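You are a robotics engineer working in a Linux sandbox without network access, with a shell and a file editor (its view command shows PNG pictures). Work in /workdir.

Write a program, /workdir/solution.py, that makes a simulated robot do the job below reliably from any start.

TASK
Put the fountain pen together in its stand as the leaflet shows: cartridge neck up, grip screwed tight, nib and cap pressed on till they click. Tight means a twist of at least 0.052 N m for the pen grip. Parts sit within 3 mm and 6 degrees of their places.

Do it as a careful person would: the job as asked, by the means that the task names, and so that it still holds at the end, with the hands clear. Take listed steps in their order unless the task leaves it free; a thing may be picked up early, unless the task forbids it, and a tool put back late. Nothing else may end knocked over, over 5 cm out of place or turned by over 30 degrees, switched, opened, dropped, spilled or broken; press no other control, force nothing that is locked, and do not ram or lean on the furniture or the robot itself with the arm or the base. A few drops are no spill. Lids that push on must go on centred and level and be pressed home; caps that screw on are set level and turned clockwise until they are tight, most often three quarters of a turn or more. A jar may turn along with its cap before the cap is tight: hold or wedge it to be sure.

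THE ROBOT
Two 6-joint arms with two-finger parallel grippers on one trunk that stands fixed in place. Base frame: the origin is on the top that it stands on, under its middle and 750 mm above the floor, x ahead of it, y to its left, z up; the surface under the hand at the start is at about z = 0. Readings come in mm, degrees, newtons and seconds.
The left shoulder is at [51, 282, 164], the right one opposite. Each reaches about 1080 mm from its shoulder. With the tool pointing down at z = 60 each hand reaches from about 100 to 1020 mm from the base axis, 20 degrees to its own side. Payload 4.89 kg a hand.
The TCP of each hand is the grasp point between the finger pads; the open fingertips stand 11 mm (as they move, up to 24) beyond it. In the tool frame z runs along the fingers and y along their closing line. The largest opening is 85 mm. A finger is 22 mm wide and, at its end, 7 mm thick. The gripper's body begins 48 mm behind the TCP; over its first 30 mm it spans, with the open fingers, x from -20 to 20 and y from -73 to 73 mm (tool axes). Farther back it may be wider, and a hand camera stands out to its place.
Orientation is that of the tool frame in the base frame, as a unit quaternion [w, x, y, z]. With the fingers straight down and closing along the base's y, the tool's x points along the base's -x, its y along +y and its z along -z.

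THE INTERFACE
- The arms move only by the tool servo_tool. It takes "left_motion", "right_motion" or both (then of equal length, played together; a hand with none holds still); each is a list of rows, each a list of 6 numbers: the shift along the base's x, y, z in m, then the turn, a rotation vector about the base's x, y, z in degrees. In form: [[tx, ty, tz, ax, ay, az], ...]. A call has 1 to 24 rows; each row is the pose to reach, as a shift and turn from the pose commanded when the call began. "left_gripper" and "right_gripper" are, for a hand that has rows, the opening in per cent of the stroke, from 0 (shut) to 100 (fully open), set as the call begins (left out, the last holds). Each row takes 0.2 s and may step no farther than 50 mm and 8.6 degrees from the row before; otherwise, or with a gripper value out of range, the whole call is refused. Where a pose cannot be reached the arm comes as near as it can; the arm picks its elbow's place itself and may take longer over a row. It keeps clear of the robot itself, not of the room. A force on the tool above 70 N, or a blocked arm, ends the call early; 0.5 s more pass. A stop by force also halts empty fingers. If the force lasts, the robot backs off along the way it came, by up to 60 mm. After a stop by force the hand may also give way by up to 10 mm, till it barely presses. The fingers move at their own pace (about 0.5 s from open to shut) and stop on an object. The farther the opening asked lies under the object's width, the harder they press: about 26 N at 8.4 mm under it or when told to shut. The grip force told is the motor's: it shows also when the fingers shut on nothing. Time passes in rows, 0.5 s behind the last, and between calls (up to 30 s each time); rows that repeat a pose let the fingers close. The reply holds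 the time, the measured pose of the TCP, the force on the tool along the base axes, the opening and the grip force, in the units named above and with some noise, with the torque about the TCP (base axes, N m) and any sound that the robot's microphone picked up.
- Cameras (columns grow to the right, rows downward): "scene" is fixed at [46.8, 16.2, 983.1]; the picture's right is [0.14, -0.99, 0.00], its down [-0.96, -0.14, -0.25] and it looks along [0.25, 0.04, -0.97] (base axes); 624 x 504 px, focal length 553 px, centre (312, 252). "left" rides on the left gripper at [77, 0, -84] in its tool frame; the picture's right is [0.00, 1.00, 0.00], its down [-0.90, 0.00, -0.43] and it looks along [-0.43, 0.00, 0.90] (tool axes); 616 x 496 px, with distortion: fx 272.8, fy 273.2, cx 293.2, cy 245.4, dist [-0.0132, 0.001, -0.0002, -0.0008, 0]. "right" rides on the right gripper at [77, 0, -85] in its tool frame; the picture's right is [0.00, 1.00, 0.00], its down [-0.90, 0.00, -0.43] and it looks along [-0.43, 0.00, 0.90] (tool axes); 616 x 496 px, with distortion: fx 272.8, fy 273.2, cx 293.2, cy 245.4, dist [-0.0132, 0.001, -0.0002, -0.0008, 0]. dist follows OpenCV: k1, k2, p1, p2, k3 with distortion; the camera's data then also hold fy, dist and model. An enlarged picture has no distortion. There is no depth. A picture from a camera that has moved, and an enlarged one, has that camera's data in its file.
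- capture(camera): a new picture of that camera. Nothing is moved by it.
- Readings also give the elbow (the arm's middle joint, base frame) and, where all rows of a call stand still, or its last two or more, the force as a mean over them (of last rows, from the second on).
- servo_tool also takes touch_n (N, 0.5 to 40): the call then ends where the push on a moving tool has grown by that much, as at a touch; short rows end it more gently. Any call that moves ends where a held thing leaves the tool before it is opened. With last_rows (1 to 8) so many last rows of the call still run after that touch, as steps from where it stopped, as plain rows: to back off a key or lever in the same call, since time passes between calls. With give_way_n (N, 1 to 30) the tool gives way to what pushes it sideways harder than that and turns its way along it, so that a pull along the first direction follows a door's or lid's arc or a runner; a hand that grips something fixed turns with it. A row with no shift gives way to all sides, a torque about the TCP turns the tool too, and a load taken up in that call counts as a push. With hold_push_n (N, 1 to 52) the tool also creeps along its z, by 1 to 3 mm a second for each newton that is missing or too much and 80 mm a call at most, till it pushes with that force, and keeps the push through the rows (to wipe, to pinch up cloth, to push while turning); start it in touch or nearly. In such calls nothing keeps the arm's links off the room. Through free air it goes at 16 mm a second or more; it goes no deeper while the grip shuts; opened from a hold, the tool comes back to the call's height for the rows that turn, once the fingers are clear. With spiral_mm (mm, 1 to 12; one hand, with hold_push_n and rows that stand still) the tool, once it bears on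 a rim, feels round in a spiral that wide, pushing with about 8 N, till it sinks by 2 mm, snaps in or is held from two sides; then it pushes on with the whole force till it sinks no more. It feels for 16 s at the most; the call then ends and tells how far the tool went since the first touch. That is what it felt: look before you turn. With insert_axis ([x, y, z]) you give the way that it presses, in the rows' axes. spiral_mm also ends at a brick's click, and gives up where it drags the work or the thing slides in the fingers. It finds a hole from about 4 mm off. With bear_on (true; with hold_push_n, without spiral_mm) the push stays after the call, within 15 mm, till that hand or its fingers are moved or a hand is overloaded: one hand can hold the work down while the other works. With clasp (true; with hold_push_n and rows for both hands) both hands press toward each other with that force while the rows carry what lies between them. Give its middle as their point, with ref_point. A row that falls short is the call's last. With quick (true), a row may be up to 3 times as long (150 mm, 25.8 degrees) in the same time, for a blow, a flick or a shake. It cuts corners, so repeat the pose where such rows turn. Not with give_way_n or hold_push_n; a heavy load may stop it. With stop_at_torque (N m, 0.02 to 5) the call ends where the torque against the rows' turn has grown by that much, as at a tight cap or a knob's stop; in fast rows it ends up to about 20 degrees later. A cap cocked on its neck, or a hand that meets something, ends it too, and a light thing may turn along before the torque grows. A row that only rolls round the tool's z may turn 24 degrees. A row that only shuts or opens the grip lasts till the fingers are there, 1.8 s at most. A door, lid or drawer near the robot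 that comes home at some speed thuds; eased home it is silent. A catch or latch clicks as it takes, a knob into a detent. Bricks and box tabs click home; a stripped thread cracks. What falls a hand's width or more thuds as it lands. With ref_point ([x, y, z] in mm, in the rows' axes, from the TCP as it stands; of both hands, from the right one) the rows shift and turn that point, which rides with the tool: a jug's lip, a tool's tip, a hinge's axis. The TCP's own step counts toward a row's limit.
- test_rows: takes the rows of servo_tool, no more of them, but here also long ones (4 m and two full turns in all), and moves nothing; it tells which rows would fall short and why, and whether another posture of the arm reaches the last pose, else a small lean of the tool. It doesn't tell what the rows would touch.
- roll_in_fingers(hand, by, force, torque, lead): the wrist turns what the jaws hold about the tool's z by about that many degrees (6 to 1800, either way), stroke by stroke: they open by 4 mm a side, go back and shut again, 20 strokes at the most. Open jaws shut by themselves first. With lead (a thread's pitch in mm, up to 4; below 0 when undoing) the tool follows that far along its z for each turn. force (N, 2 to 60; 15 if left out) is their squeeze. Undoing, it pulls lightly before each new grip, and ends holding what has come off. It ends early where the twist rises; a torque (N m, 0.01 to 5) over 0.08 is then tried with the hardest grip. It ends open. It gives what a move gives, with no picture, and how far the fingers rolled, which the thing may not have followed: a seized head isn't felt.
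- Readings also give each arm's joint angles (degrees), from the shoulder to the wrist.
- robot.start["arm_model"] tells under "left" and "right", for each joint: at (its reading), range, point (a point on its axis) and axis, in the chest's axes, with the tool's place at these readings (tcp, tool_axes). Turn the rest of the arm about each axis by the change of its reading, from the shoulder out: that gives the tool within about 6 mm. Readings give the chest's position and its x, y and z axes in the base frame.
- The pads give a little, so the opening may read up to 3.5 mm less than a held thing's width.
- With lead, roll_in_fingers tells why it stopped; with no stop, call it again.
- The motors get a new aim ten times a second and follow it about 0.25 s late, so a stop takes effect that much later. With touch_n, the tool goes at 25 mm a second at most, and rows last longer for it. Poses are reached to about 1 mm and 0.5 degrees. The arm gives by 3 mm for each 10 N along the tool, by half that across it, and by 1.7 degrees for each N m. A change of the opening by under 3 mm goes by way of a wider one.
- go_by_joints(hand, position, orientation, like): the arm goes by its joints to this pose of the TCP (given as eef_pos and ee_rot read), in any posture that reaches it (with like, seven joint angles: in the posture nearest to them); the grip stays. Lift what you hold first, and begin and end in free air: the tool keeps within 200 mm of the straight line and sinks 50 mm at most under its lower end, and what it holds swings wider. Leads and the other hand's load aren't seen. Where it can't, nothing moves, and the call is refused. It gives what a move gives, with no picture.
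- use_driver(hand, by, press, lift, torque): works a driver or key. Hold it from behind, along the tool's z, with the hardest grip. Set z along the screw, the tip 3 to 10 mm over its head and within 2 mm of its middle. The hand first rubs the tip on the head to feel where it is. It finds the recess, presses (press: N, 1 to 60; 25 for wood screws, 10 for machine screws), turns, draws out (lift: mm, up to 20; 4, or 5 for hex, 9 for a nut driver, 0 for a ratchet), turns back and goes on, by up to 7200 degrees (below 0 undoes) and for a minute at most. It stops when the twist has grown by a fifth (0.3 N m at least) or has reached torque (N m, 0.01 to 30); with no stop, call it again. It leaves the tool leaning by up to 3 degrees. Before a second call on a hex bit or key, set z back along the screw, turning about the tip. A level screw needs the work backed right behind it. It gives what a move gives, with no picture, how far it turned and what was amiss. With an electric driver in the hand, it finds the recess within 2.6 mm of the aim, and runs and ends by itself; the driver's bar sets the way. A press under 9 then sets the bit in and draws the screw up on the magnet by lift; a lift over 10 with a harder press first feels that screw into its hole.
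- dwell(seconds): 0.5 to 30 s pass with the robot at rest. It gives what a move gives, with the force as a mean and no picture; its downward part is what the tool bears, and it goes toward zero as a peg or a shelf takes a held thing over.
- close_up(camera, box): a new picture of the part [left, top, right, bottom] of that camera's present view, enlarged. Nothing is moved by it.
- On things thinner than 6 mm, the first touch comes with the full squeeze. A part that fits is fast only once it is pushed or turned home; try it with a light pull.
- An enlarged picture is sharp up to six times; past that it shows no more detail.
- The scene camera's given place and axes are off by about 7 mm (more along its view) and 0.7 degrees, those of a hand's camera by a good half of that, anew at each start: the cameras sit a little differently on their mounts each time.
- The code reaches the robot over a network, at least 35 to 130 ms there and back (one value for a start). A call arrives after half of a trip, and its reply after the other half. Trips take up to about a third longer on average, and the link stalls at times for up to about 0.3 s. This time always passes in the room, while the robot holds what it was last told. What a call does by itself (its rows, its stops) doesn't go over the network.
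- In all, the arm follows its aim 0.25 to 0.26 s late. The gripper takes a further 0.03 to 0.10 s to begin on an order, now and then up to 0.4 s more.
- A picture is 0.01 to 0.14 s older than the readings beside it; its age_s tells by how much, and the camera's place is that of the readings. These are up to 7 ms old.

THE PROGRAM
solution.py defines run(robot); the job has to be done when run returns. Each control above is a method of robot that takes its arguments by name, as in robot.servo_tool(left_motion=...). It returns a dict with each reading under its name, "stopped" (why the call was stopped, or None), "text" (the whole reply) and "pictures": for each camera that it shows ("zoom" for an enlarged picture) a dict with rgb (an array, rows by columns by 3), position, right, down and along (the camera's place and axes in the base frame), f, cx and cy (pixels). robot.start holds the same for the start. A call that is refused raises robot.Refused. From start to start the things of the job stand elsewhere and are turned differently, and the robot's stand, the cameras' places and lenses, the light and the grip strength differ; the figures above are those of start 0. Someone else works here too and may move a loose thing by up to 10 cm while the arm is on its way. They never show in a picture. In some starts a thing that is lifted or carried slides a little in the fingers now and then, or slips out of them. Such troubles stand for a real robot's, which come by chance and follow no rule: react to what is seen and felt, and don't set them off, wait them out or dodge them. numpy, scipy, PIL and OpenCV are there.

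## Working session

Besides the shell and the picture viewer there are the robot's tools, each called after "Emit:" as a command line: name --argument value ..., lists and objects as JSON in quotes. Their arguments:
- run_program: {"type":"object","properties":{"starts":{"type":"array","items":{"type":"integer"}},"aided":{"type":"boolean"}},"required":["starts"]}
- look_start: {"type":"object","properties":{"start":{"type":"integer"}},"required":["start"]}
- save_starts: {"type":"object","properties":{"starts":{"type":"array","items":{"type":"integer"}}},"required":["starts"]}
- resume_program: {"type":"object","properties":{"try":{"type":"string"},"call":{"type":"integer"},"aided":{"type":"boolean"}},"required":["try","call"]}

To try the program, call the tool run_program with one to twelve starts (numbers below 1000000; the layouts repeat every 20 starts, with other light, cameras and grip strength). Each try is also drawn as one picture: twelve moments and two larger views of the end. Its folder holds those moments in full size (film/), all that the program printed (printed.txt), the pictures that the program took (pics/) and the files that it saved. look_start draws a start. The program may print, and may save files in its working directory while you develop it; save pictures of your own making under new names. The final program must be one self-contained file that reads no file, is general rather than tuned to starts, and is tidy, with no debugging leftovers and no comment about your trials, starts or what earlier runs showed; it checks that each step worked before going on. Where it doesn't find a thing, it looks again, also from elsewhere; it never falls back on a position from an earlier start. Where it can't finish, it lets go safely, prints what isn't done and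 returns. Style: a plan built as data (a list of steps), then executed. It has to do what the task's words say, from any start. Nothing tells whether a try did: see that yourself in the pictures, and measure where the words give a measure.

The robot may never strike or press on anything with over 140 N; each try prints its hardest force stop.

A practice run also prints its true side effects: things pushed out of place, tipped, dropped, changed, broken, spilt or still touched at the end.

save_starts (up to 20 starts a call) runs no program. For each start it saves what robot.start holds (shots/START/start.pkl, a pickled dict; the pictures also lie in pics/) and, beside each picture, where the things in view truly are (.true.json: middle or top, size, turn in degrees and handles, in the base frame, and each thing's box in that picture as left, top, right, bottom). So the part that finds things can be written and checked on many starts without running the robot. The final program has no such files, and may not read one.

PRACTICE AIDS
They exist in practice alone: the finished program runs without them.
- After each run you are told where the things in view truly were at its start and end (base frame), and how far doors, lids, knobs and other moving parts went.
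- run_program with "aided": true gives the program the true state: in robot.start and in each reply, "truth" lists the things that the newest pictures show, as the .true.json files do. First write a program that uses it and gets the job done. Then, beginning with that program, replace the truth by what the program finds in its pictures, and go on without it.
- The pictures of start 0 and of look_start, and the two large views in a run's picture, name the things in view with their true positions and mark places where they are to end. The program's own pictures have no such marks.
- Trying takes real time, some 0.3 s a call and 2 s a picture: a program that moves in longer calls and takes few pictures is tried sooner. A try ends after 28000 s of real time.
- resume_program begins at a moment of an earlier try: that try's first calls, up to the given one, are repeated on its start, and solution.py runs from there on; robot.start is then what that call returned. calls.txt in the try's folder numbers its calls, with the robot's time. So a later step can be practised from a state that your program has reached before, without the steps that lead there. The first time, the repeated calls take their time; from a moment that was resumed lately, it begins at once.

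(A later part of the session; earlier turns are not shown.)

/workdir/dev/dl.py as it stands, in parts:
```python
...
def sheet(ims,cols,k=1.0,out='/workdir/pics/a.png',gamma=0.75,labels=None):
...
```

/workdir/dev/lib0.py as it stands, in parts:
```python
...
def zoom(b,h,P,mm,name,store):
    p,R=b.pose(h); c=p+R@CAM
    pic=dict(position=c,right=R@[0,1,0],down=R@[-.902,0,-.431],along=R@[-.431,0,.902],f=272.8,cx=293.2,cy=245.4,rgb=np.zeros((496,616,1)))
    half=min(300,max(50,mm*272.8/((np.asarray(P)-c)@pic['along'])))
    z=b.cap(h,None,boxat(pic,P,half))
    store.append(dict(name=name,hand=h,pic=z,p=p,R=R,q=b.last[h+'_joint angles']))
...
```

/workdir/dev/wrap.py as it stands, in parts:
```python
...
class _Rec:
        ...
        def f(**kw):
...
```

```bash
cd /workdir; cat src/70_job.py
```

```text
# ---------------------------------------------------------------- the job

SURE = 0.55         # the support from which a fit counts as the thing itself
ROOM = 2.0          # the least gap that the hand keeps from things
SPREAD = 16.0       # how much wider than a part the fingers open
TIGHT = 0.085       # N m; the twist aimed at, safely over the 0.052 asked for


@dataclass
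class Hold:
    """A part in the fingers: its foot and axes in the tool frame."""
    part: Part
    foot: np.ndarray
    axes: np.ndarray

    def balls(self):
        part = self.part
        ends = [self.foot + height * self.axes[:, 2] for height in (part.radius, part.shape.length - part.radius)]
        return beads(*ends, part.radius)

    def pose(self, tcp, axes):
        return tcp + axes @ self.foot, axes @ self.axes

    def tool_for(self, origin, axes):
        """The tool's pose(s) with the part at this pose or these poses."""
        tool = axes @ self.axes.T
        return origin - tool @ self.foot, tool


class Job:
    def __init__(self, robot):
        self.link, self.bench = Link(robot), Bench()
        self.arms = {hand: Arm(self.link, hand) for hand in HANDS}
        self.arm, self.parked, self.hold = None, set(), None

    # ---- getting about

    def gaps(self, hand, tcp, axes, opening, without=(), hold=None):
        """The clearance of poses of one arm, with the other one out of its way if it is not yet in use."""
        other = self.arms[HANDS[1 - HANDS.index(hand)]]
        place, tool = swung_out(other.hand, *PARKING[-1]) if other is self.arm else other.pose
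        obstacles = self.bench.obstacles(without) + [capsule(*link) for link in arm_links(other.hand, place, tool[:, 2])[1]]
        obstacles.append(capsule(place, place - 100 * tool[:, 2], 110))
        return clearance(hand, tcp, axes, opening, obstacles, hold and hold.balls())

    def travel(self, pose, opening=None):
        arm = self.arm
        width = max(arm.opening, opening or 0)
        way = find_route(arm.hand, arm.pose, pose, lambda tcp, axes: self.gaps(arm.hand, tcp, axes, width, hold=self.hold))
        if way is None:
            raise Trouble(f"the {arm.hand} arm has no clear way to {np.round(pose[0])}")
        arm.follow(way[1:], step=25.0 if self.hold else 40.0, opening=opening)

    def rise(self, height):
        """Lifts the hand straight up until all of it, and what it holds, is over this height."""
        tcp, axes = self.arm.pose
        if (lift := height - self.lowest(tcp, axes)) > 1:
            self.arm.follow([(tcp + min(lift, 30) * UP, axes)], step=8.0)
            if lift > 31:
                self.arm.follow([(tcp + lift * UP, axes)], step=25.0)

    def lowest(self, tcp, axes):
        balls = np.vstack([hand_balls(0)] + ([self.hold.balls()] if self.hold else []))
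        return float(np.min(tcp[2] + balls[:, :3] @ axes[2] - balls[:, 3]))

    def park(self):
        arm = self.arm
        swing = SIDE[arm.hand] * bearing(arm_plane(arm.hand, arm.tcp, arm.axes[:, 2])[0])
        way = [swung_out(arm.hand, *stop) for stop in PARKING if stop[0] > min(swing, 60) - 15]
        self.travel(way[0])
        arm.follow(way[1:])
        self.parked.add(arm.hand)
        self.arm = None

    def use(self, hand):
        """Brings this arm over the table, with the other one out of its way and its camera calibrated."""
        if self.arm is not self.arms[hand]:
            if self.arm is not None:
                self.rise(self.bench.highest() + 15)
                self.park()
            self.arm = self.arms[hand]
        if hand in self.parked:
            self.arm.follow([swung_out(hand, *stop) for stop in PARKING[-2::-1]])
            self.parked.remove(hand)
        if not self.bench.stale and not self.arm.mount.calibrated:
            self.calibrate()

    def clear_the_view(self):
        """Lifts both hands and swings the left arm aside."""
        for arm in self.arms.values():
            if arm.hand not in self.parked:
                arm.follow([(np.r_[arm.tcp[:2], HIGH], arm.axes)])
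        if "left" not in self.parked:
            self.arm = self.arms["left"]
            self.park()
        self.use("right")

    # ---- looking

    def overview(self, x, y, z, lean):
        self.travel((np.array([x, y, z], float), turn([0, lean, 0]) @ pointing_down(0)))
        balls = [arm.balls() for arm in self.arms.values()] + [beads(*part) for part in TRUNK]
        if self.hold:
            held = self.hold.balls()
            balls.append(np.column_stack([self.arm.tcp + held[:, :3] @ self.arm.axes.T, held[:, 3]]))
        return Overview(self.arm.look(), np.vstack(balls))

    def survey(self):
        """Finds the leaflet, the stand, the rack and the loose parts, from more places if need be."""
        bench, overviews = self.bench, []
        if bench.leaflet is not None:
            self.rise(bench.highest() + 15)
        for stops in SURVEYS:
            overviews += [self.overview(*stop) for stop in stops[bench.leaflet is not None:]]
            if bench.leaflet is None:
                bench.leaflet = find_leaflet(overviews)
                if bench.leaflet is None:
                    missing = "leaflet"
                    continue
            table = [overview.without([bench.leaflet_hull()]) for overview in overviews]
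            stand, rack = find_stand(table), find_rack(table, None if bench.rack is None else bench.rack[2])
            if stand is None or rack is None:
                missing = "stand" if stand is None else "rack"
                continue
            bench.stand, bench.rack, bench.loose = stand, rack, {}
            if not self.arm.mount.calibrated:
                self.calibrate()
                bench.rack = find_rack(table, rack[2])
            missing = self.find_loose([overview.without(bench.hulls()) for overview in table])
            if not missing:
                bench.stale = False
                return
        raise Trouble(f"the {missing} is not to be seen")

    def find_loose(self, overviews):
        """Looks closely at the dark spots on the table; names a part that none of them is."""
        bench = self.bench
        wanted = [part for part in PARTS if bench.pose_of(part) is None and not (self.hold and self.hold.part is part)]
        for spot in find_spots(overviews, (6, 14, 22, 30), 6) if wanted else ():
            if not self.hover_near(spot):
                continue
            view = self.arm.look(np.r_[spot, 15], 45)
            for part in wanted:
                fit = self.fit_upright(view, part, np.r_[spot, 0.0], 0.0, 14)
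                if fit.support > SURE:
                    bench.loose[part] = fit.origin, fit.axes
                    wanted.remove(part)
                    break
            if not wanted:
                break
        return wanted[0].name if wanted else None

    def hover_near(self, place):
        """Goes to where the camera looks down on this place; tells whether there is room for that."""
        arm, yaws = self.arm, np.arange(-180, 180, 15.0)
        axes = np.array([pointing_down(yaw) for yaw in yaws])
        for ahead, extra in itertools.product((20, 60, -40), (0, 60)):
            tcp = np.r_[place[:2], 0] + ahead * heading(yaws)
            tcp[:, 2] = self.bench.highest() + 20 + extra - self.lowest(np.zeros(3), axes[0])
            gaps = self.gaps(arm.hand, tcp, axes, max(arm.opening, 30), hold=self.hold)
            if gaps.max() > 12:
                best = np.argmax(np.minimum(gaps, 18) - abs(wrap(yaws - bearing(-arm.axes[:, 0]))) / 60)
                self.travel((tcp[best], axes[best]))
                return True
        return False

    def fit_upright(self, view, part, foot, yaw, reach):
        covers, placement, step = self.bench.covers(part), standing(foot[2]), 2.4 / view.pixels_per_mm(foot)
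        yaws = around(yaw, 24, 6) if part.shape.hexagon else [yaw]
        rough = search(view, part.shape, placement, grid(around(foot[0], reach, step), around(foot[1], reach, step), yaws), covers)
        return refine([view], part.shape, placement, rough, (2, 2, 6), covers)

    def calibrate(self):
        """Looks at the stand from several sides and heights, and fits the camera's mount to its outline."""
        arm, bench, views = self.arm, self.bench, []
        rolls = np.arange(-160, 161, 10.0)
        for share, ahead, rise in ((0.5, 0, 60), (0.0, 45, 0), (0.25, 40, 110), (0.75, 20, 0), (1.0, 45, 110)):
            centre = np.tile(np.r_[bench.stand[:2], bench.highest() + 45 + rise], (len(rolls), 1))
            axes = tool_axes(arm.hand, centre, np.tile(-UP, (len(rolls), 1)), rolls)
            tcp = centre - ahead * axes[..., 0]
            free = np.flatnonzero(self.gaps(arm.hand, tcp, axes, 30) > 15)
            if len(free):
                choice = free[round(share * (len(free) - 1))]
                self.travel((tcp[choice], axes[choice]), opening=30)
                views.append(arm.look(np.r_[bench.stand[:2], STAND_TOP], 62))
        if len(views) < 3:
            raise Trouble(f"the {arm.hand} camera cannot be brought over the stand")
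        arm.mount.error = np.zeros(6)
        arm.mount.offset = np.mean([v.given_place - v.pose[0] - v.pose[1] @ CAMERA_PLACE for v in views], axis=0)
        fit = refine(views, STAND, standing(0), bench.stand, (8, 8, 5), bench.covers(),
                     reaches=(40, 20, 10, 5, 3, 2), calibrate=True)
        if fit.support < 0.7:
            arm.mount.error, bench.stale = np.zeros(6), True
            raise Trouble("the stand's outline is not where it was seen before")
        bench.stand, arm.mount.calibrated = fit.values, True

    def see_stand(self):
        """Checks from where the hand is that the stand has not been moved, and takes its exact place."""
        bench, view = self.bench, self.arm.look(np.r_[self.bench.stand[:2], STAND_TOP], 62)
        covers = bench.covers() + ([body(self.hold.part.shape.contains, *self.hold.pose(*view.pose))] if self.hold else [])
        fit = refine([view], STAND, standing(0), bench.stand, (4, 4, 4), covers, reaches=(16, 8, 3, 2))
        if fit.support < SURE:
            bench.stale = True
            raise Trouble("the stand is not where it was")
        bench.stand = fit.values

    def see(self, part, reach):
        """The pose of a standing part, if it is within reach of where it was."""
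        origin, axes = self.bench.pose_of(part)
        view = self.arm.look(origin + 0.6 * part.shape.length * UP, 32 + reach)
        fit = self.fit_upright(view, part, origin, bearing(axes[:, 0]), reach)
        _dbg("see", part.name, round(fit.support, 2))
        return (fit.origin, fit.axes) if fit.support > SURE else None

    def see_hold(self):
        """Measures how the part sits in the fingers."""
        arm, hold = self.arm, self.hold
        shape, (origin, axes) = hold.part.shape, hold.pose(*arm.pose)
        view = arm.look(origin + 0.55 * shape.length * axes[:, 2], 14 + 0.2 * shape.length)
        fit = refine([view], shape, near(origin, axes), np.zeros(6), (1, 1, 0.02, 1, 1, 5), self.bench.covers(hold.part), reaches=(12, 6, 3, 2))
        _dbg("hold", hold.part.name, np.round(fit.values, 2), round(fit.support, 2))
        hold.foot, hold.axes = (fit.origin - arm.tcp) @ arm.axes, arm.axes.T @ fit.axes

    # ---- fetching a part

    def grasps(self, part, origin, axes):
        """The ways to hold a part that stands at this pose, with how much each is to be avoided."""
        yaw = bearing(axes[:, 0])
        if part.shape.hexagon:
            turns = np.arange(30, 390, 60)
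        else:
            turns = np.add.outer([90, 270], [0, -15, 15, -30, 30] if part is CAP else np.arange(-90, 90, 10)).ravel()
        for by, higher in itertools.product(turns, (0, 5) if part is GRIP else (0,)):
            tool = pointing_down(yaw + by)
            yield Hold(part, (part.hold + higher) * UP, tool.T @ axes), higher / 2 + abs(wrap(by - 90, 180)) / 10 * (part is CAP) + abs(wrap(by - 90)) / 90 * (part in (NIB, CAP))

    def seats(self, hand, hold):
        """The tool's poses with the held part in its seat, turned each way that fits, and their clearance."""
        part, stand = hold.part, self.bench.stand
        turns = np.arange(0, 360, 15.0 if part in (CARTRIDGE, GRIP) else 60.0)
        tcp, axes = hold.tool_for(*standing(part.seat_z)(stand + np.outer(turns, [0, 0, 1])))
        tcp = tcp + self.short_of_seat(hold) * UP
        gaps = [self.gaps(hand, tcp + z * UP, axes, part.width + SPREAD, PARTS) for z in (0, 50, 100)]
        return tcp, axes, np.minimum.reduce(gaps)

    def short_of_seat(self, hold):
        """How far over its seat a part has to be let go, for the fingers to stay clear of the barrel."""
        if hold.part is not CARTRIDGE:
            return 0.0
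        tcp, axes = hold.tool_for(*standing(CARTRIDGE.seat_z)(self.bench.stand))
        tips = tcp[2] + TIP * axes[2, 2] - 11 * abs(axes[2, 0])
        return max(CARTRIDGE.entry_z + 2.5 - tips, 0.0)

    def choose_grasp(self, part, origin, axes, hands=HANDS):
        """The arm and the hold that leave the most room, both at the part and at its seat."""
        holds, costs = zip(*self.grasps(part, origin, axes))
        tcp, tools = map(np.array, zip(*[hold.tool_for(origin, axes) for hold in holds]))
        options = []
        for hand in hands:
            gaps = np.minimum.reduce([self.gaps(hand, tcp - back * tools[..., 2], tools, part.width + SPREAD, [part])
                                      for back in (0, 20, 45, 90)])
            at_seat = self.seats(hand, holds[0])[2].max()
            scores = (np.minimum(gaps, 12) + min(at_seat, 15) - np.array(costs) - abs(roll_of(hand, tcp, tools)) / 80
                      + 6 * (self.arms[hand] is self.arm))
            options += [(score, hand, hold) for score, gap, hold in zip(scores, gaps, holds) if min(gap, at_seat) > ROOM]
        if not options:
            raise Trouble(f"neither arm has room to take the {part.name} to the stand")
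        return max(options, key=lambda option: option[0])[1:]

    def fetch(self, part):
        bench, opening = self.bench, part.width + SPREAD
        if bench.stale:
            self.survey()
        hand, hold = self.choose_grasp(part, *bench.pose_of(part))
        self.use(hand)
        arm, (tcp, axes) = self.arm, hold.tool_for(*bench.pose_of(part))
        self.travel((tcp + max(bench.highest() + 15 - self.lowest(tcp, axes), 0) * UP, axes), opening)
        pose = self.see(part, 9)
        if pose is None:
            bench.stale = True
            raise Trouble(f"the {part.name} is not where it was")
        if part in bench.racked:
            bench.rack[:2] += (pose[0] - bench.pose_of(part)[0])[:2]
        else:
            bench.loose[part] = pose
        hold = self.choose_grasp(part, *pose, hands=[hand])[1]
        tcp, axes = hold.tool_for(*pose)
        over = tcp + (part.shape.length - part.hold + TIP + 6) * UP
        self.travel((np.r_[over[:2], arm.tcp[2]], axes))
        arm.follow([(over, axes)], step=20.0)
        self.lower(tcp, axes)
        if (pose := self.see(part, 4)) is None:
            bench.stale = True
            raise Trouble(f"the {part.name} is not between the fingers")
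        arm.settle(hold.tool_for(*pose)[0])
        self.close_on(part)
        self.hold = Hold(part, (pose[0] - arm.tcp) @ arm.axes, arm.axes.T @ pose[1])
        self.see_hold()
        bench.forget(part)
        self.rise(max(RACK_TOP + 20, bench.highest()) + 15)

    def lower(self, tcp, axes):
        """Takes the open fingers down round a part, stopping at any touch."""
        arm = self.arm
        if arm.shift(tcp - arm.tcp, step=5.0, touch_n=6):
            raise Trouble("the fingers met something on their way down")

    def close_on(self, part):
        arm = self.arm
        arm.play([[0.0] * 6] * 5, opening=0)
        if abs(arm.opening - part.width) > 2.2:
            width = arm.opening
            arm.set_opening(part.width + SPREAD)
            raise Trouble(f"the fingers shut to {width:.1f} mm, which is not the {part.name}'s width")

    def let_go(self):
        part, self.hold = self.hold.part, None
        self.arm.set_opening(part.width + SPREAD)
        self.rise(self.bench.highest() + 15)

    # ---- the steps

    def put_in(self, part):
        """Fetches a part and lowers it into the stand or onto the pen."""
        bench = self.bench
        if self.hold is None:
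            self.fetch(part)
        elif bench.stale:
            self.survey()
        arm, hold = self.arm, self.hold
        tcp, axes, gaps = self.seats(arm.hand, hold)
        best = np.argmax(np.minimum(gaps, 20) - abs(roll_of(arm.hand, tcp, axes) - roll_of(arm.hand, *arm.pose)) / 40)
        if gaps[best] < ROOM:
            raise Trouble(f"the {arm.hand} arm has no room at the stand")
        yaw = bearing((axes[best] @ hold.axes)[:, 0])
        mouth = max([STAND_TOP] + [p.seat_z + p.shape.length for p in bench.in_pen])
        over = hold.tool_for(*standing(max(mouth + 34, bench.highest() + 15))([*bench.stand[:2], yaw]))
        self.travel(over)
        self.see_stand()
        centre = bench.stand[:2]
        if (base := {CARTRIDGE: BARREL, GRIP: BARREL, NIB: GRIP, CAP: GRIP}.get(part)) is not None:
            if (pose := self.see(base, 3)) is None:
                raise Trouble(f"the {base.name} is not to be seen in the stand")
            centre = pose[0][:2]
        _dbg("seat", part.name, np.round(bench.stand, 2), np.round(centre - bench.stand[:2], 2))
        self.see_hold()
        if part not in (CARTRIDGE, GRIP):
            yaw += wrap(bench.stand[2] - yaw, 60)
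        arm.follow([hold.tool_for(*standing(mouth + 9)([*centre, yaw]))], step=12.0)
        goal = part.seat_z + self.short_of_seat(hold) + {BARREL: 0.5, CARTRIDGE: 0, GRIP: 3, NIB: 3, CAP: 3}[part]
        if not self.feel_in(centre, mouth, goal):
            depth = self.foot[2]
            self.rise(mouth + 15)
            raise Trouble(f"the {part.name} stopped {depth - goal:.0f} mm short of its place")
        bench.in_pen.append(part)
        if part in (BARREL, CARTRIDGE):
            self.let_go()
            if self.see(part, 3) is None:
                raise Trouble(f"the {part.name} is not to be seen in the stand")
            bench.done.append(part)

    @property
    def foot(self):
        return self.hold.pose(*self.arm.pose)[0]

    def feel_in(self, centre, mouth, goal):
        """Lowers the held part's foot to the goal height.  Where it meets a rim, it is lifted and
        set down again a little to the side, in a widening pattern."""
        arm, part = self.arm, self.hold.part
        for gain, z in zip((1, 0.5, 0.35), np.linspace(mouth + 6, max(part.entry_z + 2.5, goal), 3)):
            error = centre - self.foot[:2]
            arm.shift(np.r_[gain * error, min(z - self.foot[2], -1)], step=3.0, touch_n=4)
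        aim = centre
        for tap in range(40):
            while (left := self.foot[2] - goal) > 1 and not arm.shift(-min(left, 24) * UP, step=1.0, touch_n=8 if part is BARREL else 3):
                pass
            _dbg("tap", part.name, tap, np.round(self.foot[2], 1), np.round(np.r_[self.foot[:2] - centre, 0] @ arm.axes, 2)[:2])
            if self.foot[2] - goal < 2:
                return True
            last, aim = aim, centre + 0.17 * np.sqrt(tap) * heading(137.5 * tap)[:2]
            arm.play([[0, 0, 0.002, 0, 0, 0], [*map(float, (0.35 * (last - self.foot[:2]) + aim - last) / 1000), 0.0025, 0, 0, 0]])
        return False

    def screw_tight(self, part):
        arm, bench = self.arm, self.bench
        centre = self.hold.pose(*arm.pose)[0][:2]
        rolls = np.arange(-165, 166, 5.0)
        tcp = np.tile(np.r_[centre, part.seat_z + part.hold + 3], (len(rolls), 1))
        axes = tool_axes(arm.hand, tcp, np.tile(-UP, (len(rolls), 1)), rolls)
        free = self.gaps(arm.hand, tcp, axes, part.width + 12, PARTS) > 8
        now = int(np.argmin(abs(rolls - roll_of(arm.hand, *arm.pose))))
        first = last = now
        while first > 0 and free[first - 1]:
            first -= 1
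        while last < len(rolls) - 1 and free[last + 1]:
            last += 1
        sense = np.sign(turn_between(axes[0], axes[1]) @ -UP)
        begin, end = (rolls[first], rolls[last])[::int(sense)]
        _dbg("screw", begin, end, sense)
        turned, stopped = 0.0, False
        while turned < 2000 and not stopped:
            left = (end - roll_of(arm.hand, *arm.pose)) * sense
            if left < 25:
                arm.set_opening(part.width + 12)
                while (back := (begin - roll_of(arm.hand, *arm.pose)) * sense) < -3:
                    arm.roll(max(back, -165), 20)
                arm.settle(tcp[0])
                self.close_on(part)
                continue
            before = roll_of(arm.hand, *arm.pose)
            step = 10 if turned < 720 else 4
            stopped = arm.roll(min(left, 165, 24 * step), step, hold_push_n=4, stop_at_torque=0.07)
            turned += (roll_of(arm.hand, *arm.pose) - before) * sense
            _dbg("turned", round(turned), np.round(arm.tcp, 1), arm.reading("contact_force"), arm.reading("wrist_torque")[2], stopped and stopped[:60])
        for i in range(12):
            twist = arm.twist(4)
            _dbg("twist", round(twist, 3), round(roll_of(arm.hand, *arm.pose), 1), arm.tcp[2], arm.reading("contact_force"))
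            if twist > TIGHT:
                break
            arm.roll(2, 1)
        else:
            raise Trouble("the grip does not get tight")
        arm.roll(-8, 2)
        self.let_go()
        pose = self.see(BARREL, 3)
        _dbg("barrel yaw", pose and round(wrap(bearing(pose[1][:, 0]) - bench.stand[2], 60), 1))
        bench.done.append(part)

    def press_home(self, part):
        arm, link = self.arm, self.link
        link.sounds.clear()
        for _ in range(16):
            arm.play([[0, 0, -0.001, 0, 0, 0]] * 3)
            push = arm.reading("contact_force")[2]
            _dbg("press", round(self.hold.pose(*arm.pose)[0][2], 1), arm.reading("contact_force"), link.sounds)
            if push > (8 if link.sounds else 20):
                break
        arm.shift((push * 0.3) * UP)
        self.let_go()
        pose = self.see(part, 3)
        _dbg("after", pose and np.round(pose[0][:2] - self.bench.stand[:2], 2))
        self.bench.done.append(part)

    def withdraw(self):
        self.rise(self.bench.highest() + 15)
        self.travel(swung_out(self.arm.hand, *PARKING[0]))


SURVEYS = (((300, 170, 380, -25), (300, 140, 330, 25.5), (300, -140, 330, 25.5)),
           ((300, 0, 420, -25), (230, 0, 360, 25.5), (330, 0, 400, 12)))


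@dataclass(frozen=True)
class Step:
    what: str
    action: object
    parts: tuple = ()


PLAN = [
    Step("clear the view", Job.clear_the_view),
    Step("find the stand, the rack and the parts", Job.survey),
    Step("stand the barrel in the stand", Job.put_in, (BARREL,)),
    Step("put the cartridge into the barrel, neck up", Job.put_in, (CARTRIDGE,)),
    Step("set the grip on the barrel", Job.put_in, (GRIP,)),
    Step("screw the grip tight", Job.screw_tight, (GRIP,)),
    Step("set the nib into the grip", Job.put_in, (NIB,)),
    Step("press the nib on till it clicks", Job.press_home, (NIB,)),
    Step("set the cap over the nib", Job.put_in, (CAP,)),
    Step("press the cap on till it clicks", Job.press_home, (CAP,)),
    Step("take the hands clear", Job.withdraw),
]


def run(robot):
    job = Job(robot)
    _DEV["arms"] = job.arms
    for step in PLAN:
        _NOTE[0] = step.what
        for attempt in range(3):
            try:
                step.action(job, *step.parts)
                break
            except Trouble as trouble:
                print(f"{step.what}: {trouble}")
                if job.hold and job.arm.opening < 2:
                    print("LOST"); job.hold = None; job.arm.look(); job.link.call("dwell", seconds=3); job.arm.look()
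                    return
        else:
            print(f"Not done: {step.what}")
            return
    print("The pen is put together.")
```

```bash
cd /workdir; cat dev/build.sh dev/wrap.py dev/rep.py dev/show.py dev/dl.py dev/lay.py dev/x2.py; ls runs | tail -20; ls runs/014_* | head -40
```

```text
#!/bin/bash
# build.sh final | dev [extra files]
cd /workdir
if [ "$1" = final ]; then cat src/*.py > solution.py; else shift; cat src/*.py "$@" dev/wrap.py > solution.py; fi
python3 -m py_compile solution.py && wc -l solution.py

# ---- development wrapper (not part of the final program)
import pickle as _pk, time as _time, traceback as _tb
_LOG=[]; _NOTE=['']
class _Rec:
    def __init__(s,r): s._r=r; s.start=r.start; s.Refused=r.Refused; s.last=dict(r.start); s.n=0
    def __getattr__(s,name):
        def f(**kw):
            rep=getattr(s._r,name)(**kw); s.n+=1
            s.last.update({k:v for k,v in rep.items() if k!='pictures'})
            fr=[x.name for x in _tb.extract_stack()[:-1] if x.filename.endswith('solution.py') or x.filename=='<string>']
            e=dict(n=s.n,call=name,kw=kw,stack=fr,note=_NOTE[0],rep={k:v for k,v in rep.items() if k!='pictures'},
                   pose={h:(s.last[h+'_eef_pos'],s.last[h+'_ee_rot'],s.last[h+'_gripper_width']) for h in HANDS},t=s.last['time_s'])
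            if rep.get('pictures'):
                pic=dict(list(rep['pictures'].values())[0]); pic['png']=cv2.imencode('.png',pic.pop('rgb'))[1].tobytes(); e['pic']=pic
                if 'arms' in _DEV and kw.get('camera') in HANDS:
                    m=_DEV['arms'][kw['camera']].mount; e['mount']=(m.error.copy(),m.offset.copy())
            _LOG.append(e); return rep
        return f
_DEV={}
_run=run
def run(robot):
    r=_Rec(robot); _DEV['robot']=r
    try: _run(r)
    finally: _pk.dump(_LOG,open('log.pkl','wb'))
_DBG=[]
def _dbg(*a):
    r=_DEV.get('robot'); open('dbg.txt','a').write(f"#{r.n} t{r.last['time_s']:.0f} "+' '.join(str(x) for x in a)+'\n')
_vi=View.__init__
def _vinit(s,*a,**k): _vi(s,*a,**k); s.entry=_LOG[-1]
View.__init__=_vinit
_refine=refine
def refine(views,shape,placement,start,spread,covers=(),**k):
    f=_refine(views,shape,placement,start,spread,covers,**k)
    name=next((p.name for p in PARTS if p.shape is shape),'stand' if shape is STAND else 'rack')
    for v in views:
        v.entry.setdefault('fits',[]).append(dict(name=name,origin=f.origin,axes=f.axes,support=f.support,px=visible_contour(v,shape,f.origin,f.axes,covers)[1].astype(np.float32)))
        v.entry['mount']=(v.mount.error.copy(),v.mount.offset.copy())
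    return f
# rep.py RUNPREFIX : one line a try on troubles and on weak fits
exec(open('/workdir/dev/dl.py').read())
from collections import defaultdict
for d in sorted(glob.glob('/workdir/runs/'+sys.argv[1]+'*'),key=lambda s:int(s.split('start')[-1])):
    L=load(d); out=[]; last={}; sup=defaultdict(lambda:1); ref={}
    for e in L:
        for f in e.get('fits',[]):
            k=f['name'][:4]+('H' if 'see_hold' in e['stack'] else ''); sup[k]=min(sup[k],f['support'])
        T=truth(e) if 'pic' in e else {}
        for n,t in T.items():
            if n in('stand','rack','leaflet') or (n=='grip' and t['foot_top_z'][0]<1):
                if n in last and level_distance(last[n],t['centre'])>4: out.append(f"#{e['n']} {n} moved {np.subtract(t['centre'],last[n])[:2]}")
                last[n]=t['centre']
        if 'see_hold' in e['stack'] and T and e.get('fits'):
            n=e['fits'][0]['name']; h=e['kw']['camera']; tcp,R=np.array(e['pose'][h][0]),q2R(e['pose'][h][1])
            if n in T:
                x=np.r_[(np.array(T[n]['centre'])-tcp)@R,T[n]['tilt'],T[n]['yaw']-bearing(-R[:,0])]
                if 'fetch' in e['stack']: ref[n]=x
                elif n in ref:
                    dx=x-ref[n]; dx[4]=wrap(dx[4])
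                    if abs(dx[:3]).max()>1.8 or abs(dx[3])>1 or abs(dx[4])>4: out.append(f"#{e['n']} {n} slid {np.round(dx,1)}")
        if e['rep'].get('stopped') and 'force on the tool changed' not in e['rep']['stopped'] and 'torque grew' not in e['rep']['stopped']: out.append(f"#{e['n']} {e['rep']['stopped'][:110]}")
    dbg=open(d+'/dbg.txt').read().split('\n') if os.path.exists(d+'/dbg.txt') else []
    taps={l.split()[3][:4]:int(l.split()[4]) for l in dbg if ' tap ' in l and l.split()[4]!='0'}
    print(d.split('start')[-1],{h for h in HANDS if any(e['kw'].get('camera')==h for e in L)},'taps',taps,'weak',{k:round(v,2) for k,v in sup.items() if v<.65},*out)
# show.py RUN n1 n2 ... | RUN a-b  [k=scale] [c=cols] [raw]
exec(open('/workdir/dev/dl.py').read())
L=load(sys.argv[1]); k=0.6; c=4; ns=[]; raw=False; crop=None
for a in sys.argv[2:]:
    if a.startswith('k='): k=float(a[2:])
    elif a.startswith('c='): c=int(a[2:])
    elif a=='raw': raw=True
    elif a=='crop': crop=1
    elif '-' in a: x,y=map(int,a.split('-')); ns+=range(x,y+1)
    else: ns.append(int(a))
ims=[];lab=[]
for e in L:
    if e['n'] in ns and 'pic' in e:
        im=(255*(rgb(e)/255.)**.7).astype(np.uint8); t=f"{e['n']} {e['stack'][-5] if len(e['stack'])>5 else ''}"
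        for f in e.get('fits',[])[-2:]:
            t+=f" {f['name'][:4]} {f['support']:.2f}"
            if not raw:
                for p in f['px']: cv2.circle(im,(int(p[0]*16),int(p[1]*16)),int(12/min(k,1)),(255,0,0),-1,cv2.LINE_AA,4)
        ims.append(im[:,130:-130] if crop else im); lab.append(t)
sheet(ims,min(c,len(ims)),k,gamma=1,labels=lab)
import pickle,glob,sys,os
for _f in sorted(glob.glob('/workdir/src/*.py')): exec(compile(open(_f).read(),_f,'exec'))
from PIL import Image
def load(d): return pickle.load(open(glob.glob('/workdir/runs/'+d+'*')[0]+'/log.pkl' if not d.startswith('/') else d+'/log.pkl','rb'))
def rgb(e): return cv2.imdecode(np.frombuffer(e['pic']['png'],np.uint8),1)
def q2R(q): return Rotation.from_quat([q[1],q[2],q[3],q[0]]).as_matrix()
def view(e,mount=None):
    pic=dict(e['pic']); pic['rgb']=rgb(e); c=e['kw']['camera']
    if mount is None: mount=Mount(*e['mount']) if 'mount' in e else Mount()
    pose=(np.array(e['pose'][c][0]),q2R(e['pose'][c][1])) if c in HANDS else None
    return View(pic,mount,pose)
def truth(e): return {t['name'].split()[-1]:t for t in e['rep'].get('truth',[])}
def sheet(ims,cols,k=1.0,out='/workdir/pics/a.png',gamma=0.75,labels=None):
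    o=[]
    h=max(i.shape[0] for i in ims); w=max(i.shape[1] for i in ims)
    for n,a in enumerate(ims):
        b=np.zeros((h,w,3),np.uint8); b[:a.shape[0],:a.shape[1]]=a
        b=cv2.resize(b,None,fx=k,fy=k,interpolation=cv2.INTER_AREA); b=(255*(b/255.)**gamma).astype(np.uint8)
        if labels: cv2.putText(b,str(labels[n]),(3,13),0,.45,(255,255,0),1)
        o.append(b)
    o+=[o[0]*0]*(-len(o)%cols)
    Image.fromarray(np.vstack([np.hstack(o[j:j+cols]) for j in range(0,len(o),cols)])).save(out)
def overlay(v,shape,origin,axes,covers=(),im=None,col=(255,0,0)):
    im=(255*(v.rgb/255.)**.7).astype(np.uint8) if im is None else im
    _,px,_=visible_contour(v,shape,origin,axes,covers)
    for p in px: cv2.circle(im,(int(p[0]*16),int(p[1]*16)),20,col,-1,cv2.LINE_AA,4)
    return im
def recal(L,hand='right'):
    E=[e for e in L if 'pic' in e and 'calibrate' in e['stack'] and e['kw']['camera']==hand][-5:]; M=Mount(E[0]['mount'][0].copy(),E[0]['mount'][1]); f=E[0]['fits'][-1]
    refine([view(e,M) for e in E],STAND,standing(0),[*f['origin'][:2],bearing(f['axes'][:,0])],(8,8,5),reaches=(5,3,2),calibrate=True); return M
import json,glob
def layout(k):
    T={}
    for f in glob.glob(f'/workdir/shots/{k}/pics/*.true.json'):
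        d=json.load(open(f))
        for t in (d if isinstance(d,list) else d.get('things',[])): T[t['name'].split()[-1]]=t
    return T
def _orbit(job,xy,z,tag):
    arm=job.arm; note=_NOTE[0]; _NOTE[0]='dim '+tag
    for roll in (-135,-45,45,135):
        tcp=np.r_[xy,job.bench.highest()+TIP+8]; R=tool_axes(arm.hand,tcp,-UP,np.array(float(roll)))
        job.travel((tcp,R),opening=60); arm.look(np.r_[xy,z],30)
    _NOTE[0]=note
_sv=Job.survey; _lg=Job.let_go
def _survey(s):
    _sv(s)
    for p in PARTS:
        o=s.bench.pose_of(p)[0]; _orbit(s,o[:2],o[2]+p.shape.length*.6,p.name)
def _letgo(s):
    p=s.hold.part; _lg(s); _orbit(s,s.bench.stand[:2],p.seat_z+p.shape.length*.7,'pen '+p.name)
Job.survey=_survey; Job.let_go=_letgo
PLAN[1]=Step('find',Job.survey)
009_start25
009_start26
009_start27
009_start28
009_start29
010_start20
011_start21
011_start22
011_start23
012_start21
013_start24
013_start29
014_start0
014_start10
014_start11
014_start12
014_start5
014_start6
014_start7
014_start8
runs/014_start0:
calls.txt
dbg.txt
film
film.png
log.pkl
pics
printed.txt
solution.py

runs/014_start10:
calls.txt
dbg.txt
film
film.png
log.pkl
pics
printed.txt
solution.py

runs/014_start11:
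calls.txt
dbg.txt
film
film.png
log.pkl
pics
printed.txt
solution.py

runs/014_start12:
calls.txt
dbg.txt
film
film.png
log.pkl
pics
printed.txt
solution.py
```

View /workdir/start0/pics/000_scene.png

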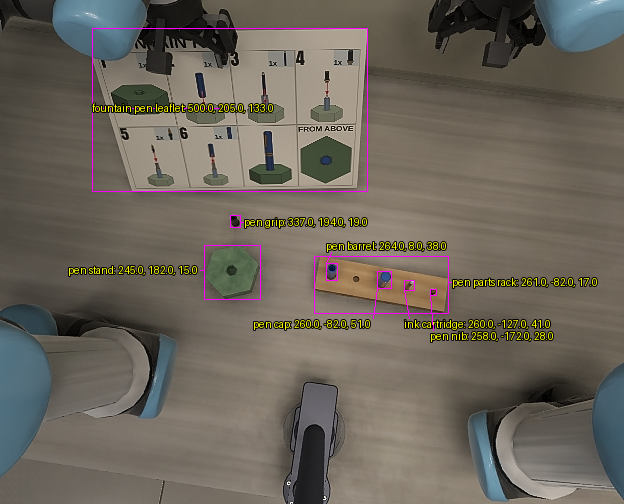

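```bash
cd /workdir; ls pics | head -50; cat runs/014_start0/dbg.txt; cat runs/014_start0/printed.txt; python3 dev/rep.py 014
```

```text
a.png
b.png
m0.png
m1.png
#28 t59 see barrel 0.94
#32 t64 see barrel 0.83
#35 t67 hold barrel [ 0.09 -0.42 -0.   -0.39 -0.09  1.33] 0.81
#39 t73 seat barrel [244.66 181.91  21.93] [0. 0.]
#40 t73 hold barrel [-0.81  0.91 -0.    0.55  0.6   1.78] 0.8
#46 t85 tap barrel 0 5.7 [-0.61 -0.31]
#50 t89 see barrel 0.91
#52 t92 see cartridge 0.86
#56 t97 see cartridge 0.74
#59 t100 hold cartridge [-0.01 -0.15 -0.   -0.27 -0.02  0.21] 0.85
#64 t107 see barrel 0.98
#64 t107 seat cartridge [244.64 181.8   21.97] [ 0.09 -0.15]
#65 t107 hold cartridge [-0.3   0.29 -0.    0.23  0.6  -1.58] 0.79
#72 t125 tap cartridge 0 20.8 [ 0.23 -0.37]
#75 t128 see cartridge 0.74
#77 t130 see grip 0.85
#81 t135 see grip 0.77
#87 t140 hold grip [-0.02 -0.21 -0.    0.15  0.34 -0.  ] 0.86
#92 t146 see barrel 0.96
#92 t146 seat grip [244.62 182.05  21.93] [-0.09 -0.16]
#93 t146 hold grip [ 0.33  0.16  0.   -0.52  0.12 -0.  ] 0.8
#98 t155 tap grip 0 67.2 [-0.12 -0.39]
#98 t155 screw 165.0 -165.0 -1.0
#99 t159 turned 165 [244.1 181.5 108.2] [-0.7 -1.2  4.4] 0.01 None
#106 t173 turned 330 [245.2 181.7 107.7] [-1.3 -0.3  4.9] 0.01 None
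#107 t177 turned 496 [244.9 181.9 107.2] [-1.2 -0.3  5.5] 0.01 None
#113 t191 turned 661 [244.8 181.6 107.9] [-0.3 -1.2  3.3] -0.02 None
#114 t195 turned 826 [244.8 182.6 107.4] [ 0.1 -0.3  3.4] -0.01 None
#120 t209 turned 921 [245.1 182.5 108.3] [-0.3 -0.6  3.8] 0.01 None
#121 t214 turned 1018 [244.9 182.6 107.8] [-1.  -1.1  3.6] -0.01 None
#122 t219 turned 1077 [244.9 182.3 107.7] [ 0.  -0.8  1.1] -0.04 stopped in row 16 (right hand): the torque grew by the amoun
#126 t223 twist 0.012 -86.6 107.7 [-0.4 -0.9  0.5]
#131 t228 twist 0.065 -88.4 107.8 [-1.1 -0.4 -0.2]
#136 t234 twist 0.078 -90.5 107.7 [0.6 0.5 0.1]
#141 t239 twist 0.108 -92.5 107.7 [-0.2  0.9  0.5]
#146 t245 see barrel 0.87
#146 t245 barrel yaw 2.9
#148 t248 see nib 0.9
#152 t254 see nib 0.78
#156 t257 hold nib [-0.26  0.45 -0.    0.16 -0.37 -2.14] 0.7
#161 t265 see grip 0.9
#161 t265 seat nib [244.82 181.87  21.67] [0.17 0.09]
#162 t265 hold nib [ 0.    0.59 -0.    0.66  0.04  3.15] 0.53
#167 t273 tap nib 0 92.2 [-0.34  0.65]
#168 t274 press 91.1 [-0.1  0.2 -0.2] []
#169 t276 press 90.1 [-0.5  0.2  2.3] []
#170 t277 press 89.3 [0.1 0.1 0.7] ['heard: snap']
#171 t278 press 89.1 [-0.2 -1.   3.1] ['heard: snap']
#172 t279 press 89.0 [-1.2  0.2  5.3] ['heard: snap']
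#173 t280 press 88.8 [-0.5 -0.7  7. ] ['heard: snap']
#174 t282 press 88.7 [0.7 0.6 9.1] ['heard: snap']
#179 t287 see nib 0.63
#179 t287 after [-0.31 -0.12]
#181 t291 see cap 0.94
#185 t296 see cap 0.89
#189 t300 hold cap [ 0.32  0.06 -0.    0.01 -0.02  0.02] 0.88
#194 t307 see grip 0.85
#194 t307 seat cap [244.78 182.14  21.65] [-0.02 -0.3 ]
#195 t307 hold cap [ 0.24  0.54  0.    0.05  0.04 -5.41] 0.82
#201 t320 tap cap 0 78.0 [ 0.2  -0.11]
#202 t322 press 77.1 [-1.1  0.1  0.1] []
#203 t323 press 75.9 [0.8 0.3 0.4] []
#204 t324 press 75.7 [ 0.3 -0.1  2.4] []
#205 t325 press 75.6 [-0.5 -0.7  4.4] []
#206 t326 press 75.4 [-0.3  0.3  7.3] []
#207 t328 press 74.7 [-0.8 -0.2  7.2] ['heard: snap']
#208 t329 press 74.7 [-0.7  0.6  6.3] ['heard: snap']
#209 t330 press 74.7 [ 0.2 -1.2  9.5] ['heard: snap']
#214 t335 see cap 0.79
#214 t335 after [ 0.28 -0.17]
The pen is put together.
0 {'right'} taps {} weak {'nib': 0.63, 'nibH': 0.53} #195 cap slid [ -0.1  -0.1   0.5   0.  -13.8]
5 {'right'} taps {} weak {}
6 {'right'} taps {'barr': 1, 'cap': 1} weak {} #210 cap slid [ 0.3 -0.8 -0.4  0.  13.3]
7 {'right'} taps {} weak {'nib': 0.63, 'nibH': 0.55} #95 grip slid [  0.1   0.1   0.2   0.  -18.5]
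8 {'right'} taps {} weak {'cart': 0.53}
10 {'right'} taps {} weak {'nib': 0.6, 'nibH': 0.58}
11 {'left', 'right'} taps {} weak {}
12 {'left', 'right'} taps {} weak {'nibH': 0.34} #189 nib slid [0.  0.3 2.5 1.  0.5] #224 cap slid [ -0.6   0.6   0.    0.  -19.9]
```

```bash
cd /workdir; python3 dev/show.py 014_start0 1-40 k=0.8 c=3 raw
```

```text
(no output)
```

View /workdir/pics/a.png

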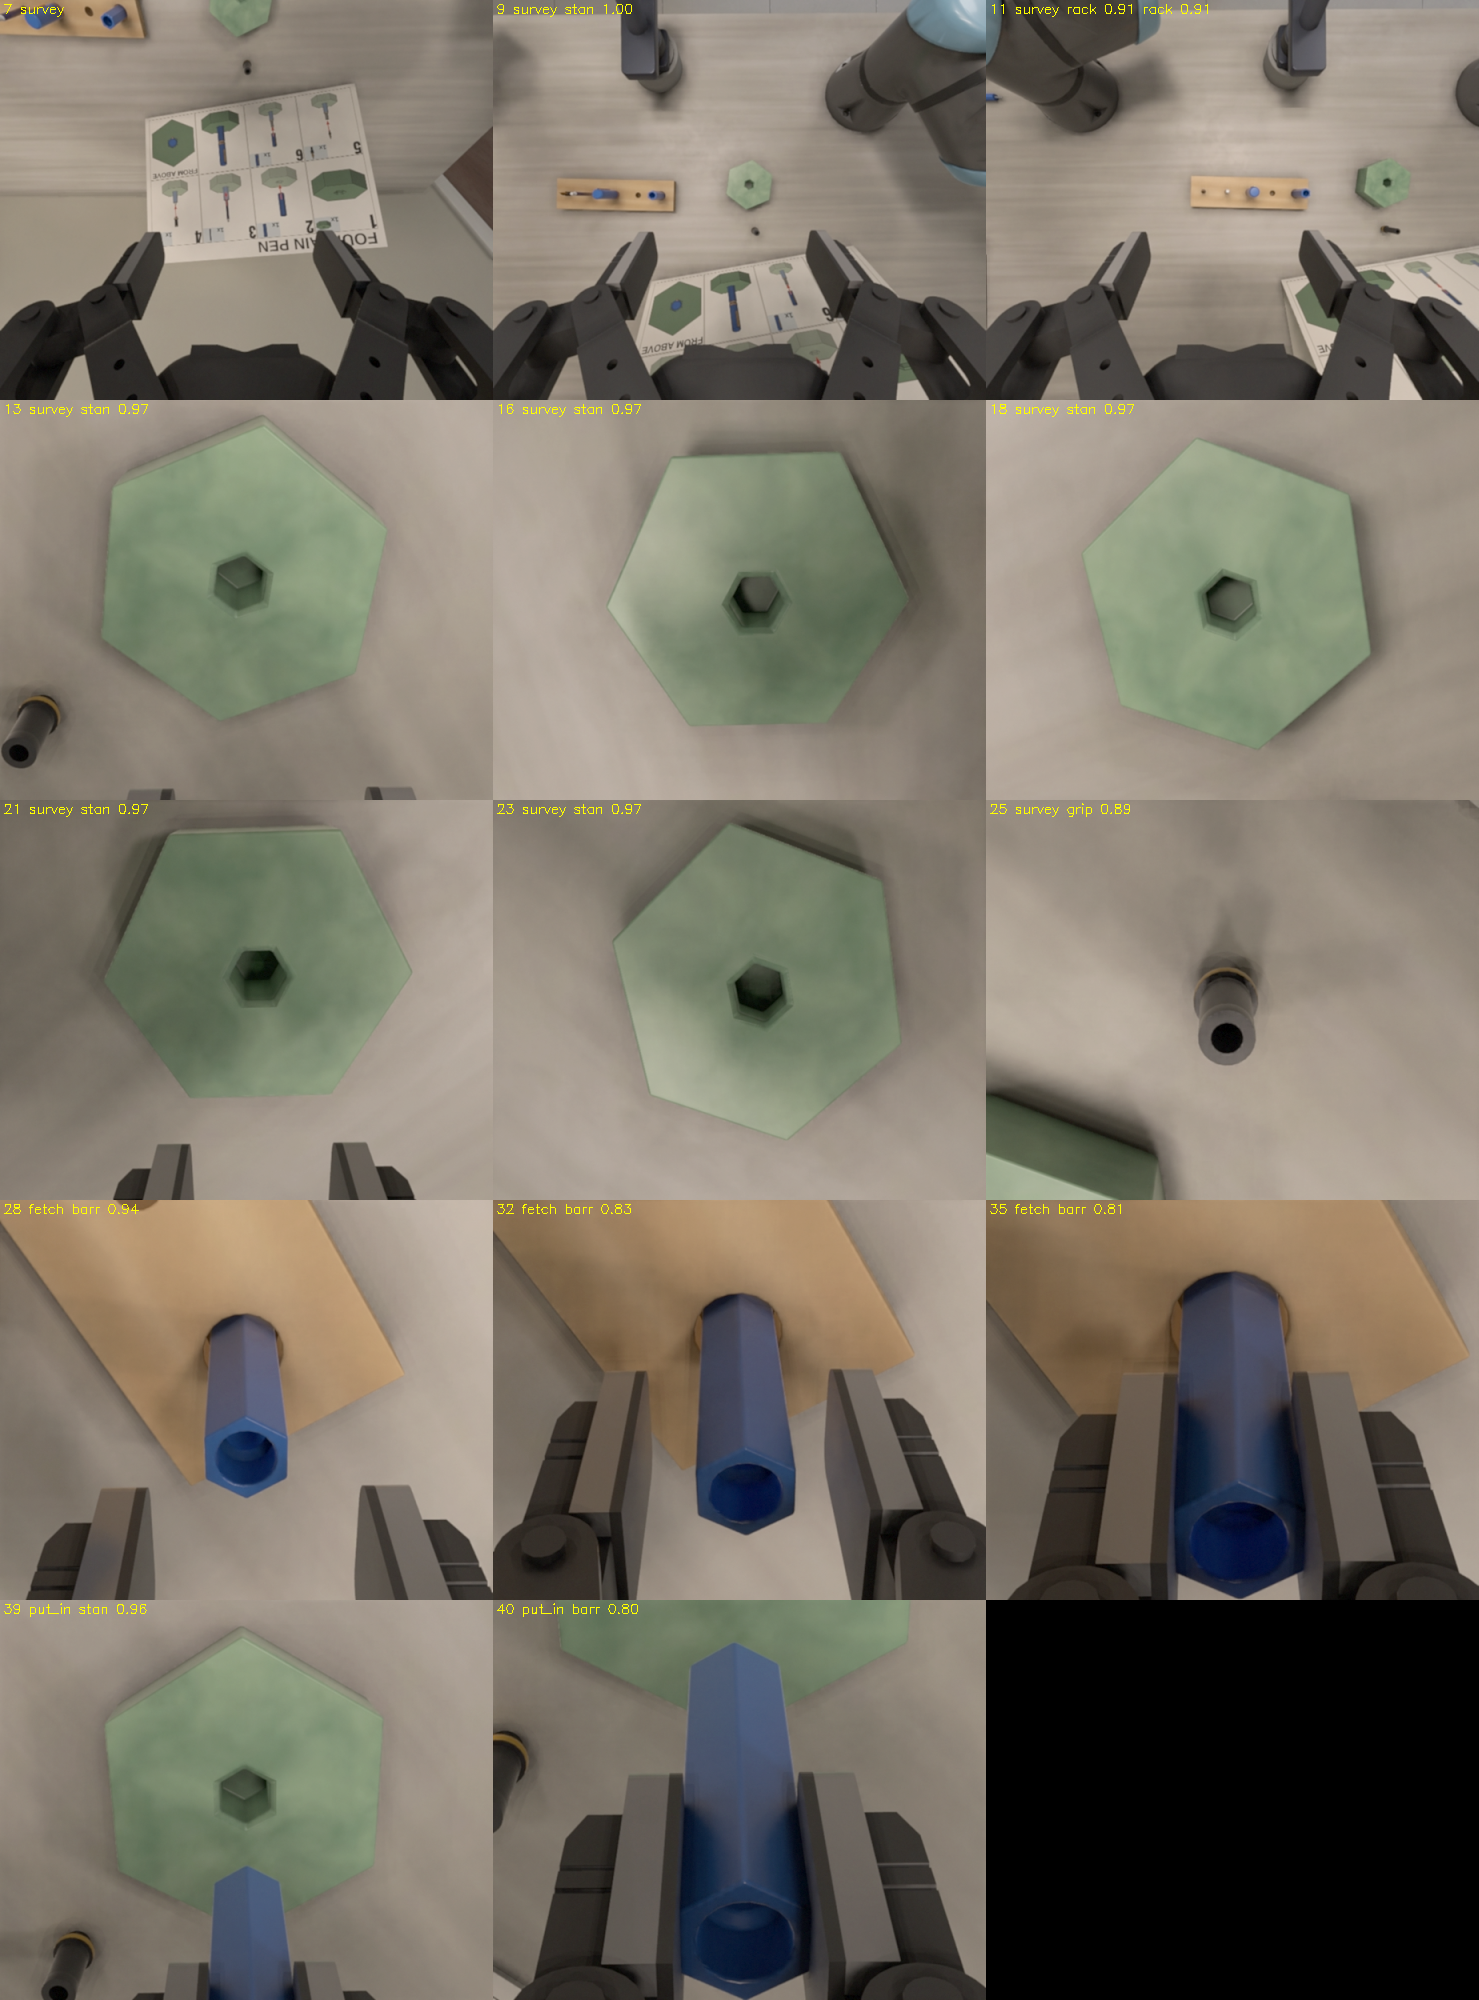

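```bash
cd /workdir; ls runs; ls runs/001*/pics runs/002*/pics | head -60; cat shots/0/pics/000_scene.true.json | head -60
```

```text
002_start0
003_start0
004_start0
005_start0
006_start0
007_start0
008_start14
008_start19
009_start20
009_start21
009_start22
009_start23
009_start24
009_start25
009_start26
009_start27
009_start28
009_start29
010_start20
011_start21
011_start22
011_start23
012_start21
013_start24
013_start29
014_start0
014_start10
014_start11
014_start12
014_start5
014_start6
014_start7
014_start8
runs/002_start0/pics:
000_left.json
000_left.png
000_right.json
000_right.png
000_scene.json
000_scene.png
003_zoom.json
003_zoom.png
004_zoom.json
004_zoom.png
005_zoom.json
005_zoom.png
006_zoom.json
006_zoom.png
010_right.json
010_right.png
011_zoom.json
011_zoom.png
012_zoom.json
012_zoom.png
013_zoom.json
013_zoom.png
014_zoom.json
014_zoom.png
015_zoom.json
015_zoom.png
020_left.json
020_left.png
021_zoom.json
021_zoom.png
022_zoom.json
022_zoom.png
{"time_s": 0.0, "things": [{"name": "pen stand", "centre": [245.0, 182.0, 15.0], "size": [84.0, 97.0, 30.0], "yaw": -38.0, "tilt": 0, "foot_top_z": [0.0, 30.0], "box": [204, 245, 260, 299]}, {"name": "pen barrel", "centre": [264.0, 8.0, 38.0], "size": [15.0, 17.0, 66.0], "yaw": -92.0, "tilt": 0, "foot_top_z": [5.0, 71.0], "box": [326, 263, 337, 280]}, {"name": "ink cartridge", "centre": [260.0, -127.0, 41.0], "size": [7.0, 7.0, 72.0], "yaw": -92.0, "tilt": 0, "foot_top_z": [5.0, 77.0], "box": [404, 280, 414, 290]}, {"name": "pen grip", "centre": [337.0, 194.0, 19.0], "size": [15.0, 15.0, 37.0], "yaw": -5.0, "tilt": 0, "foot_top_z": [0.0, 37.0], "box": [230, 215, 240, 227]}, {"name": "pen nib", "centre": [258.0, -172.0, 28.0], "size": [9.0, 9.0, 40.0], "yaw": -92.0, "tilt": 0, "foot_top_z": [8.0, 48.0], "box":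 [430, 289, 436, 295]}, {"name": "pen cap", "centre": [260.0, -82.0, 51.0], "size": [17.0, 19.0, 61.0], "yaw": -92.0, "tilt": 0, "foot_top_z": [20.0, 81.0], "box": [377, 271, 391, 288]}, {"name": "fountain pen leaflet", "centre": [500.0, 205.0, 133.0], "size": [420.0, 193.0, 265.0], "yaw": -81.0, "tilt": 0, "foot_top_z": [0.0, 265.0], "box": [92, 28, 367, 191]}, {"name": "pen parts rack", "centre": [261.0, -82.0, 17.0], "size": [230.0, 60.0, 34.0], "yaw": -92.0, "tilt": 0, "foot_top_z": [0.0, 34.0], "box": [314, 256, 448, 313]}]}ls: cannot access 'runs/001*/pics': No such file or directory
```

```bash
cd /workdir; python3 -c "
exec(open('dev/dl.py').read())
fs=sorted(glob.glob('runs/002_start0/pics/*zoom.png'))
print(len(fs))
sheet([np.array(Image.open(f).convert('RGB')) for f in fs],5,0.55,labels=[f[-12:] for f in fs])
"
```

```text
11
```

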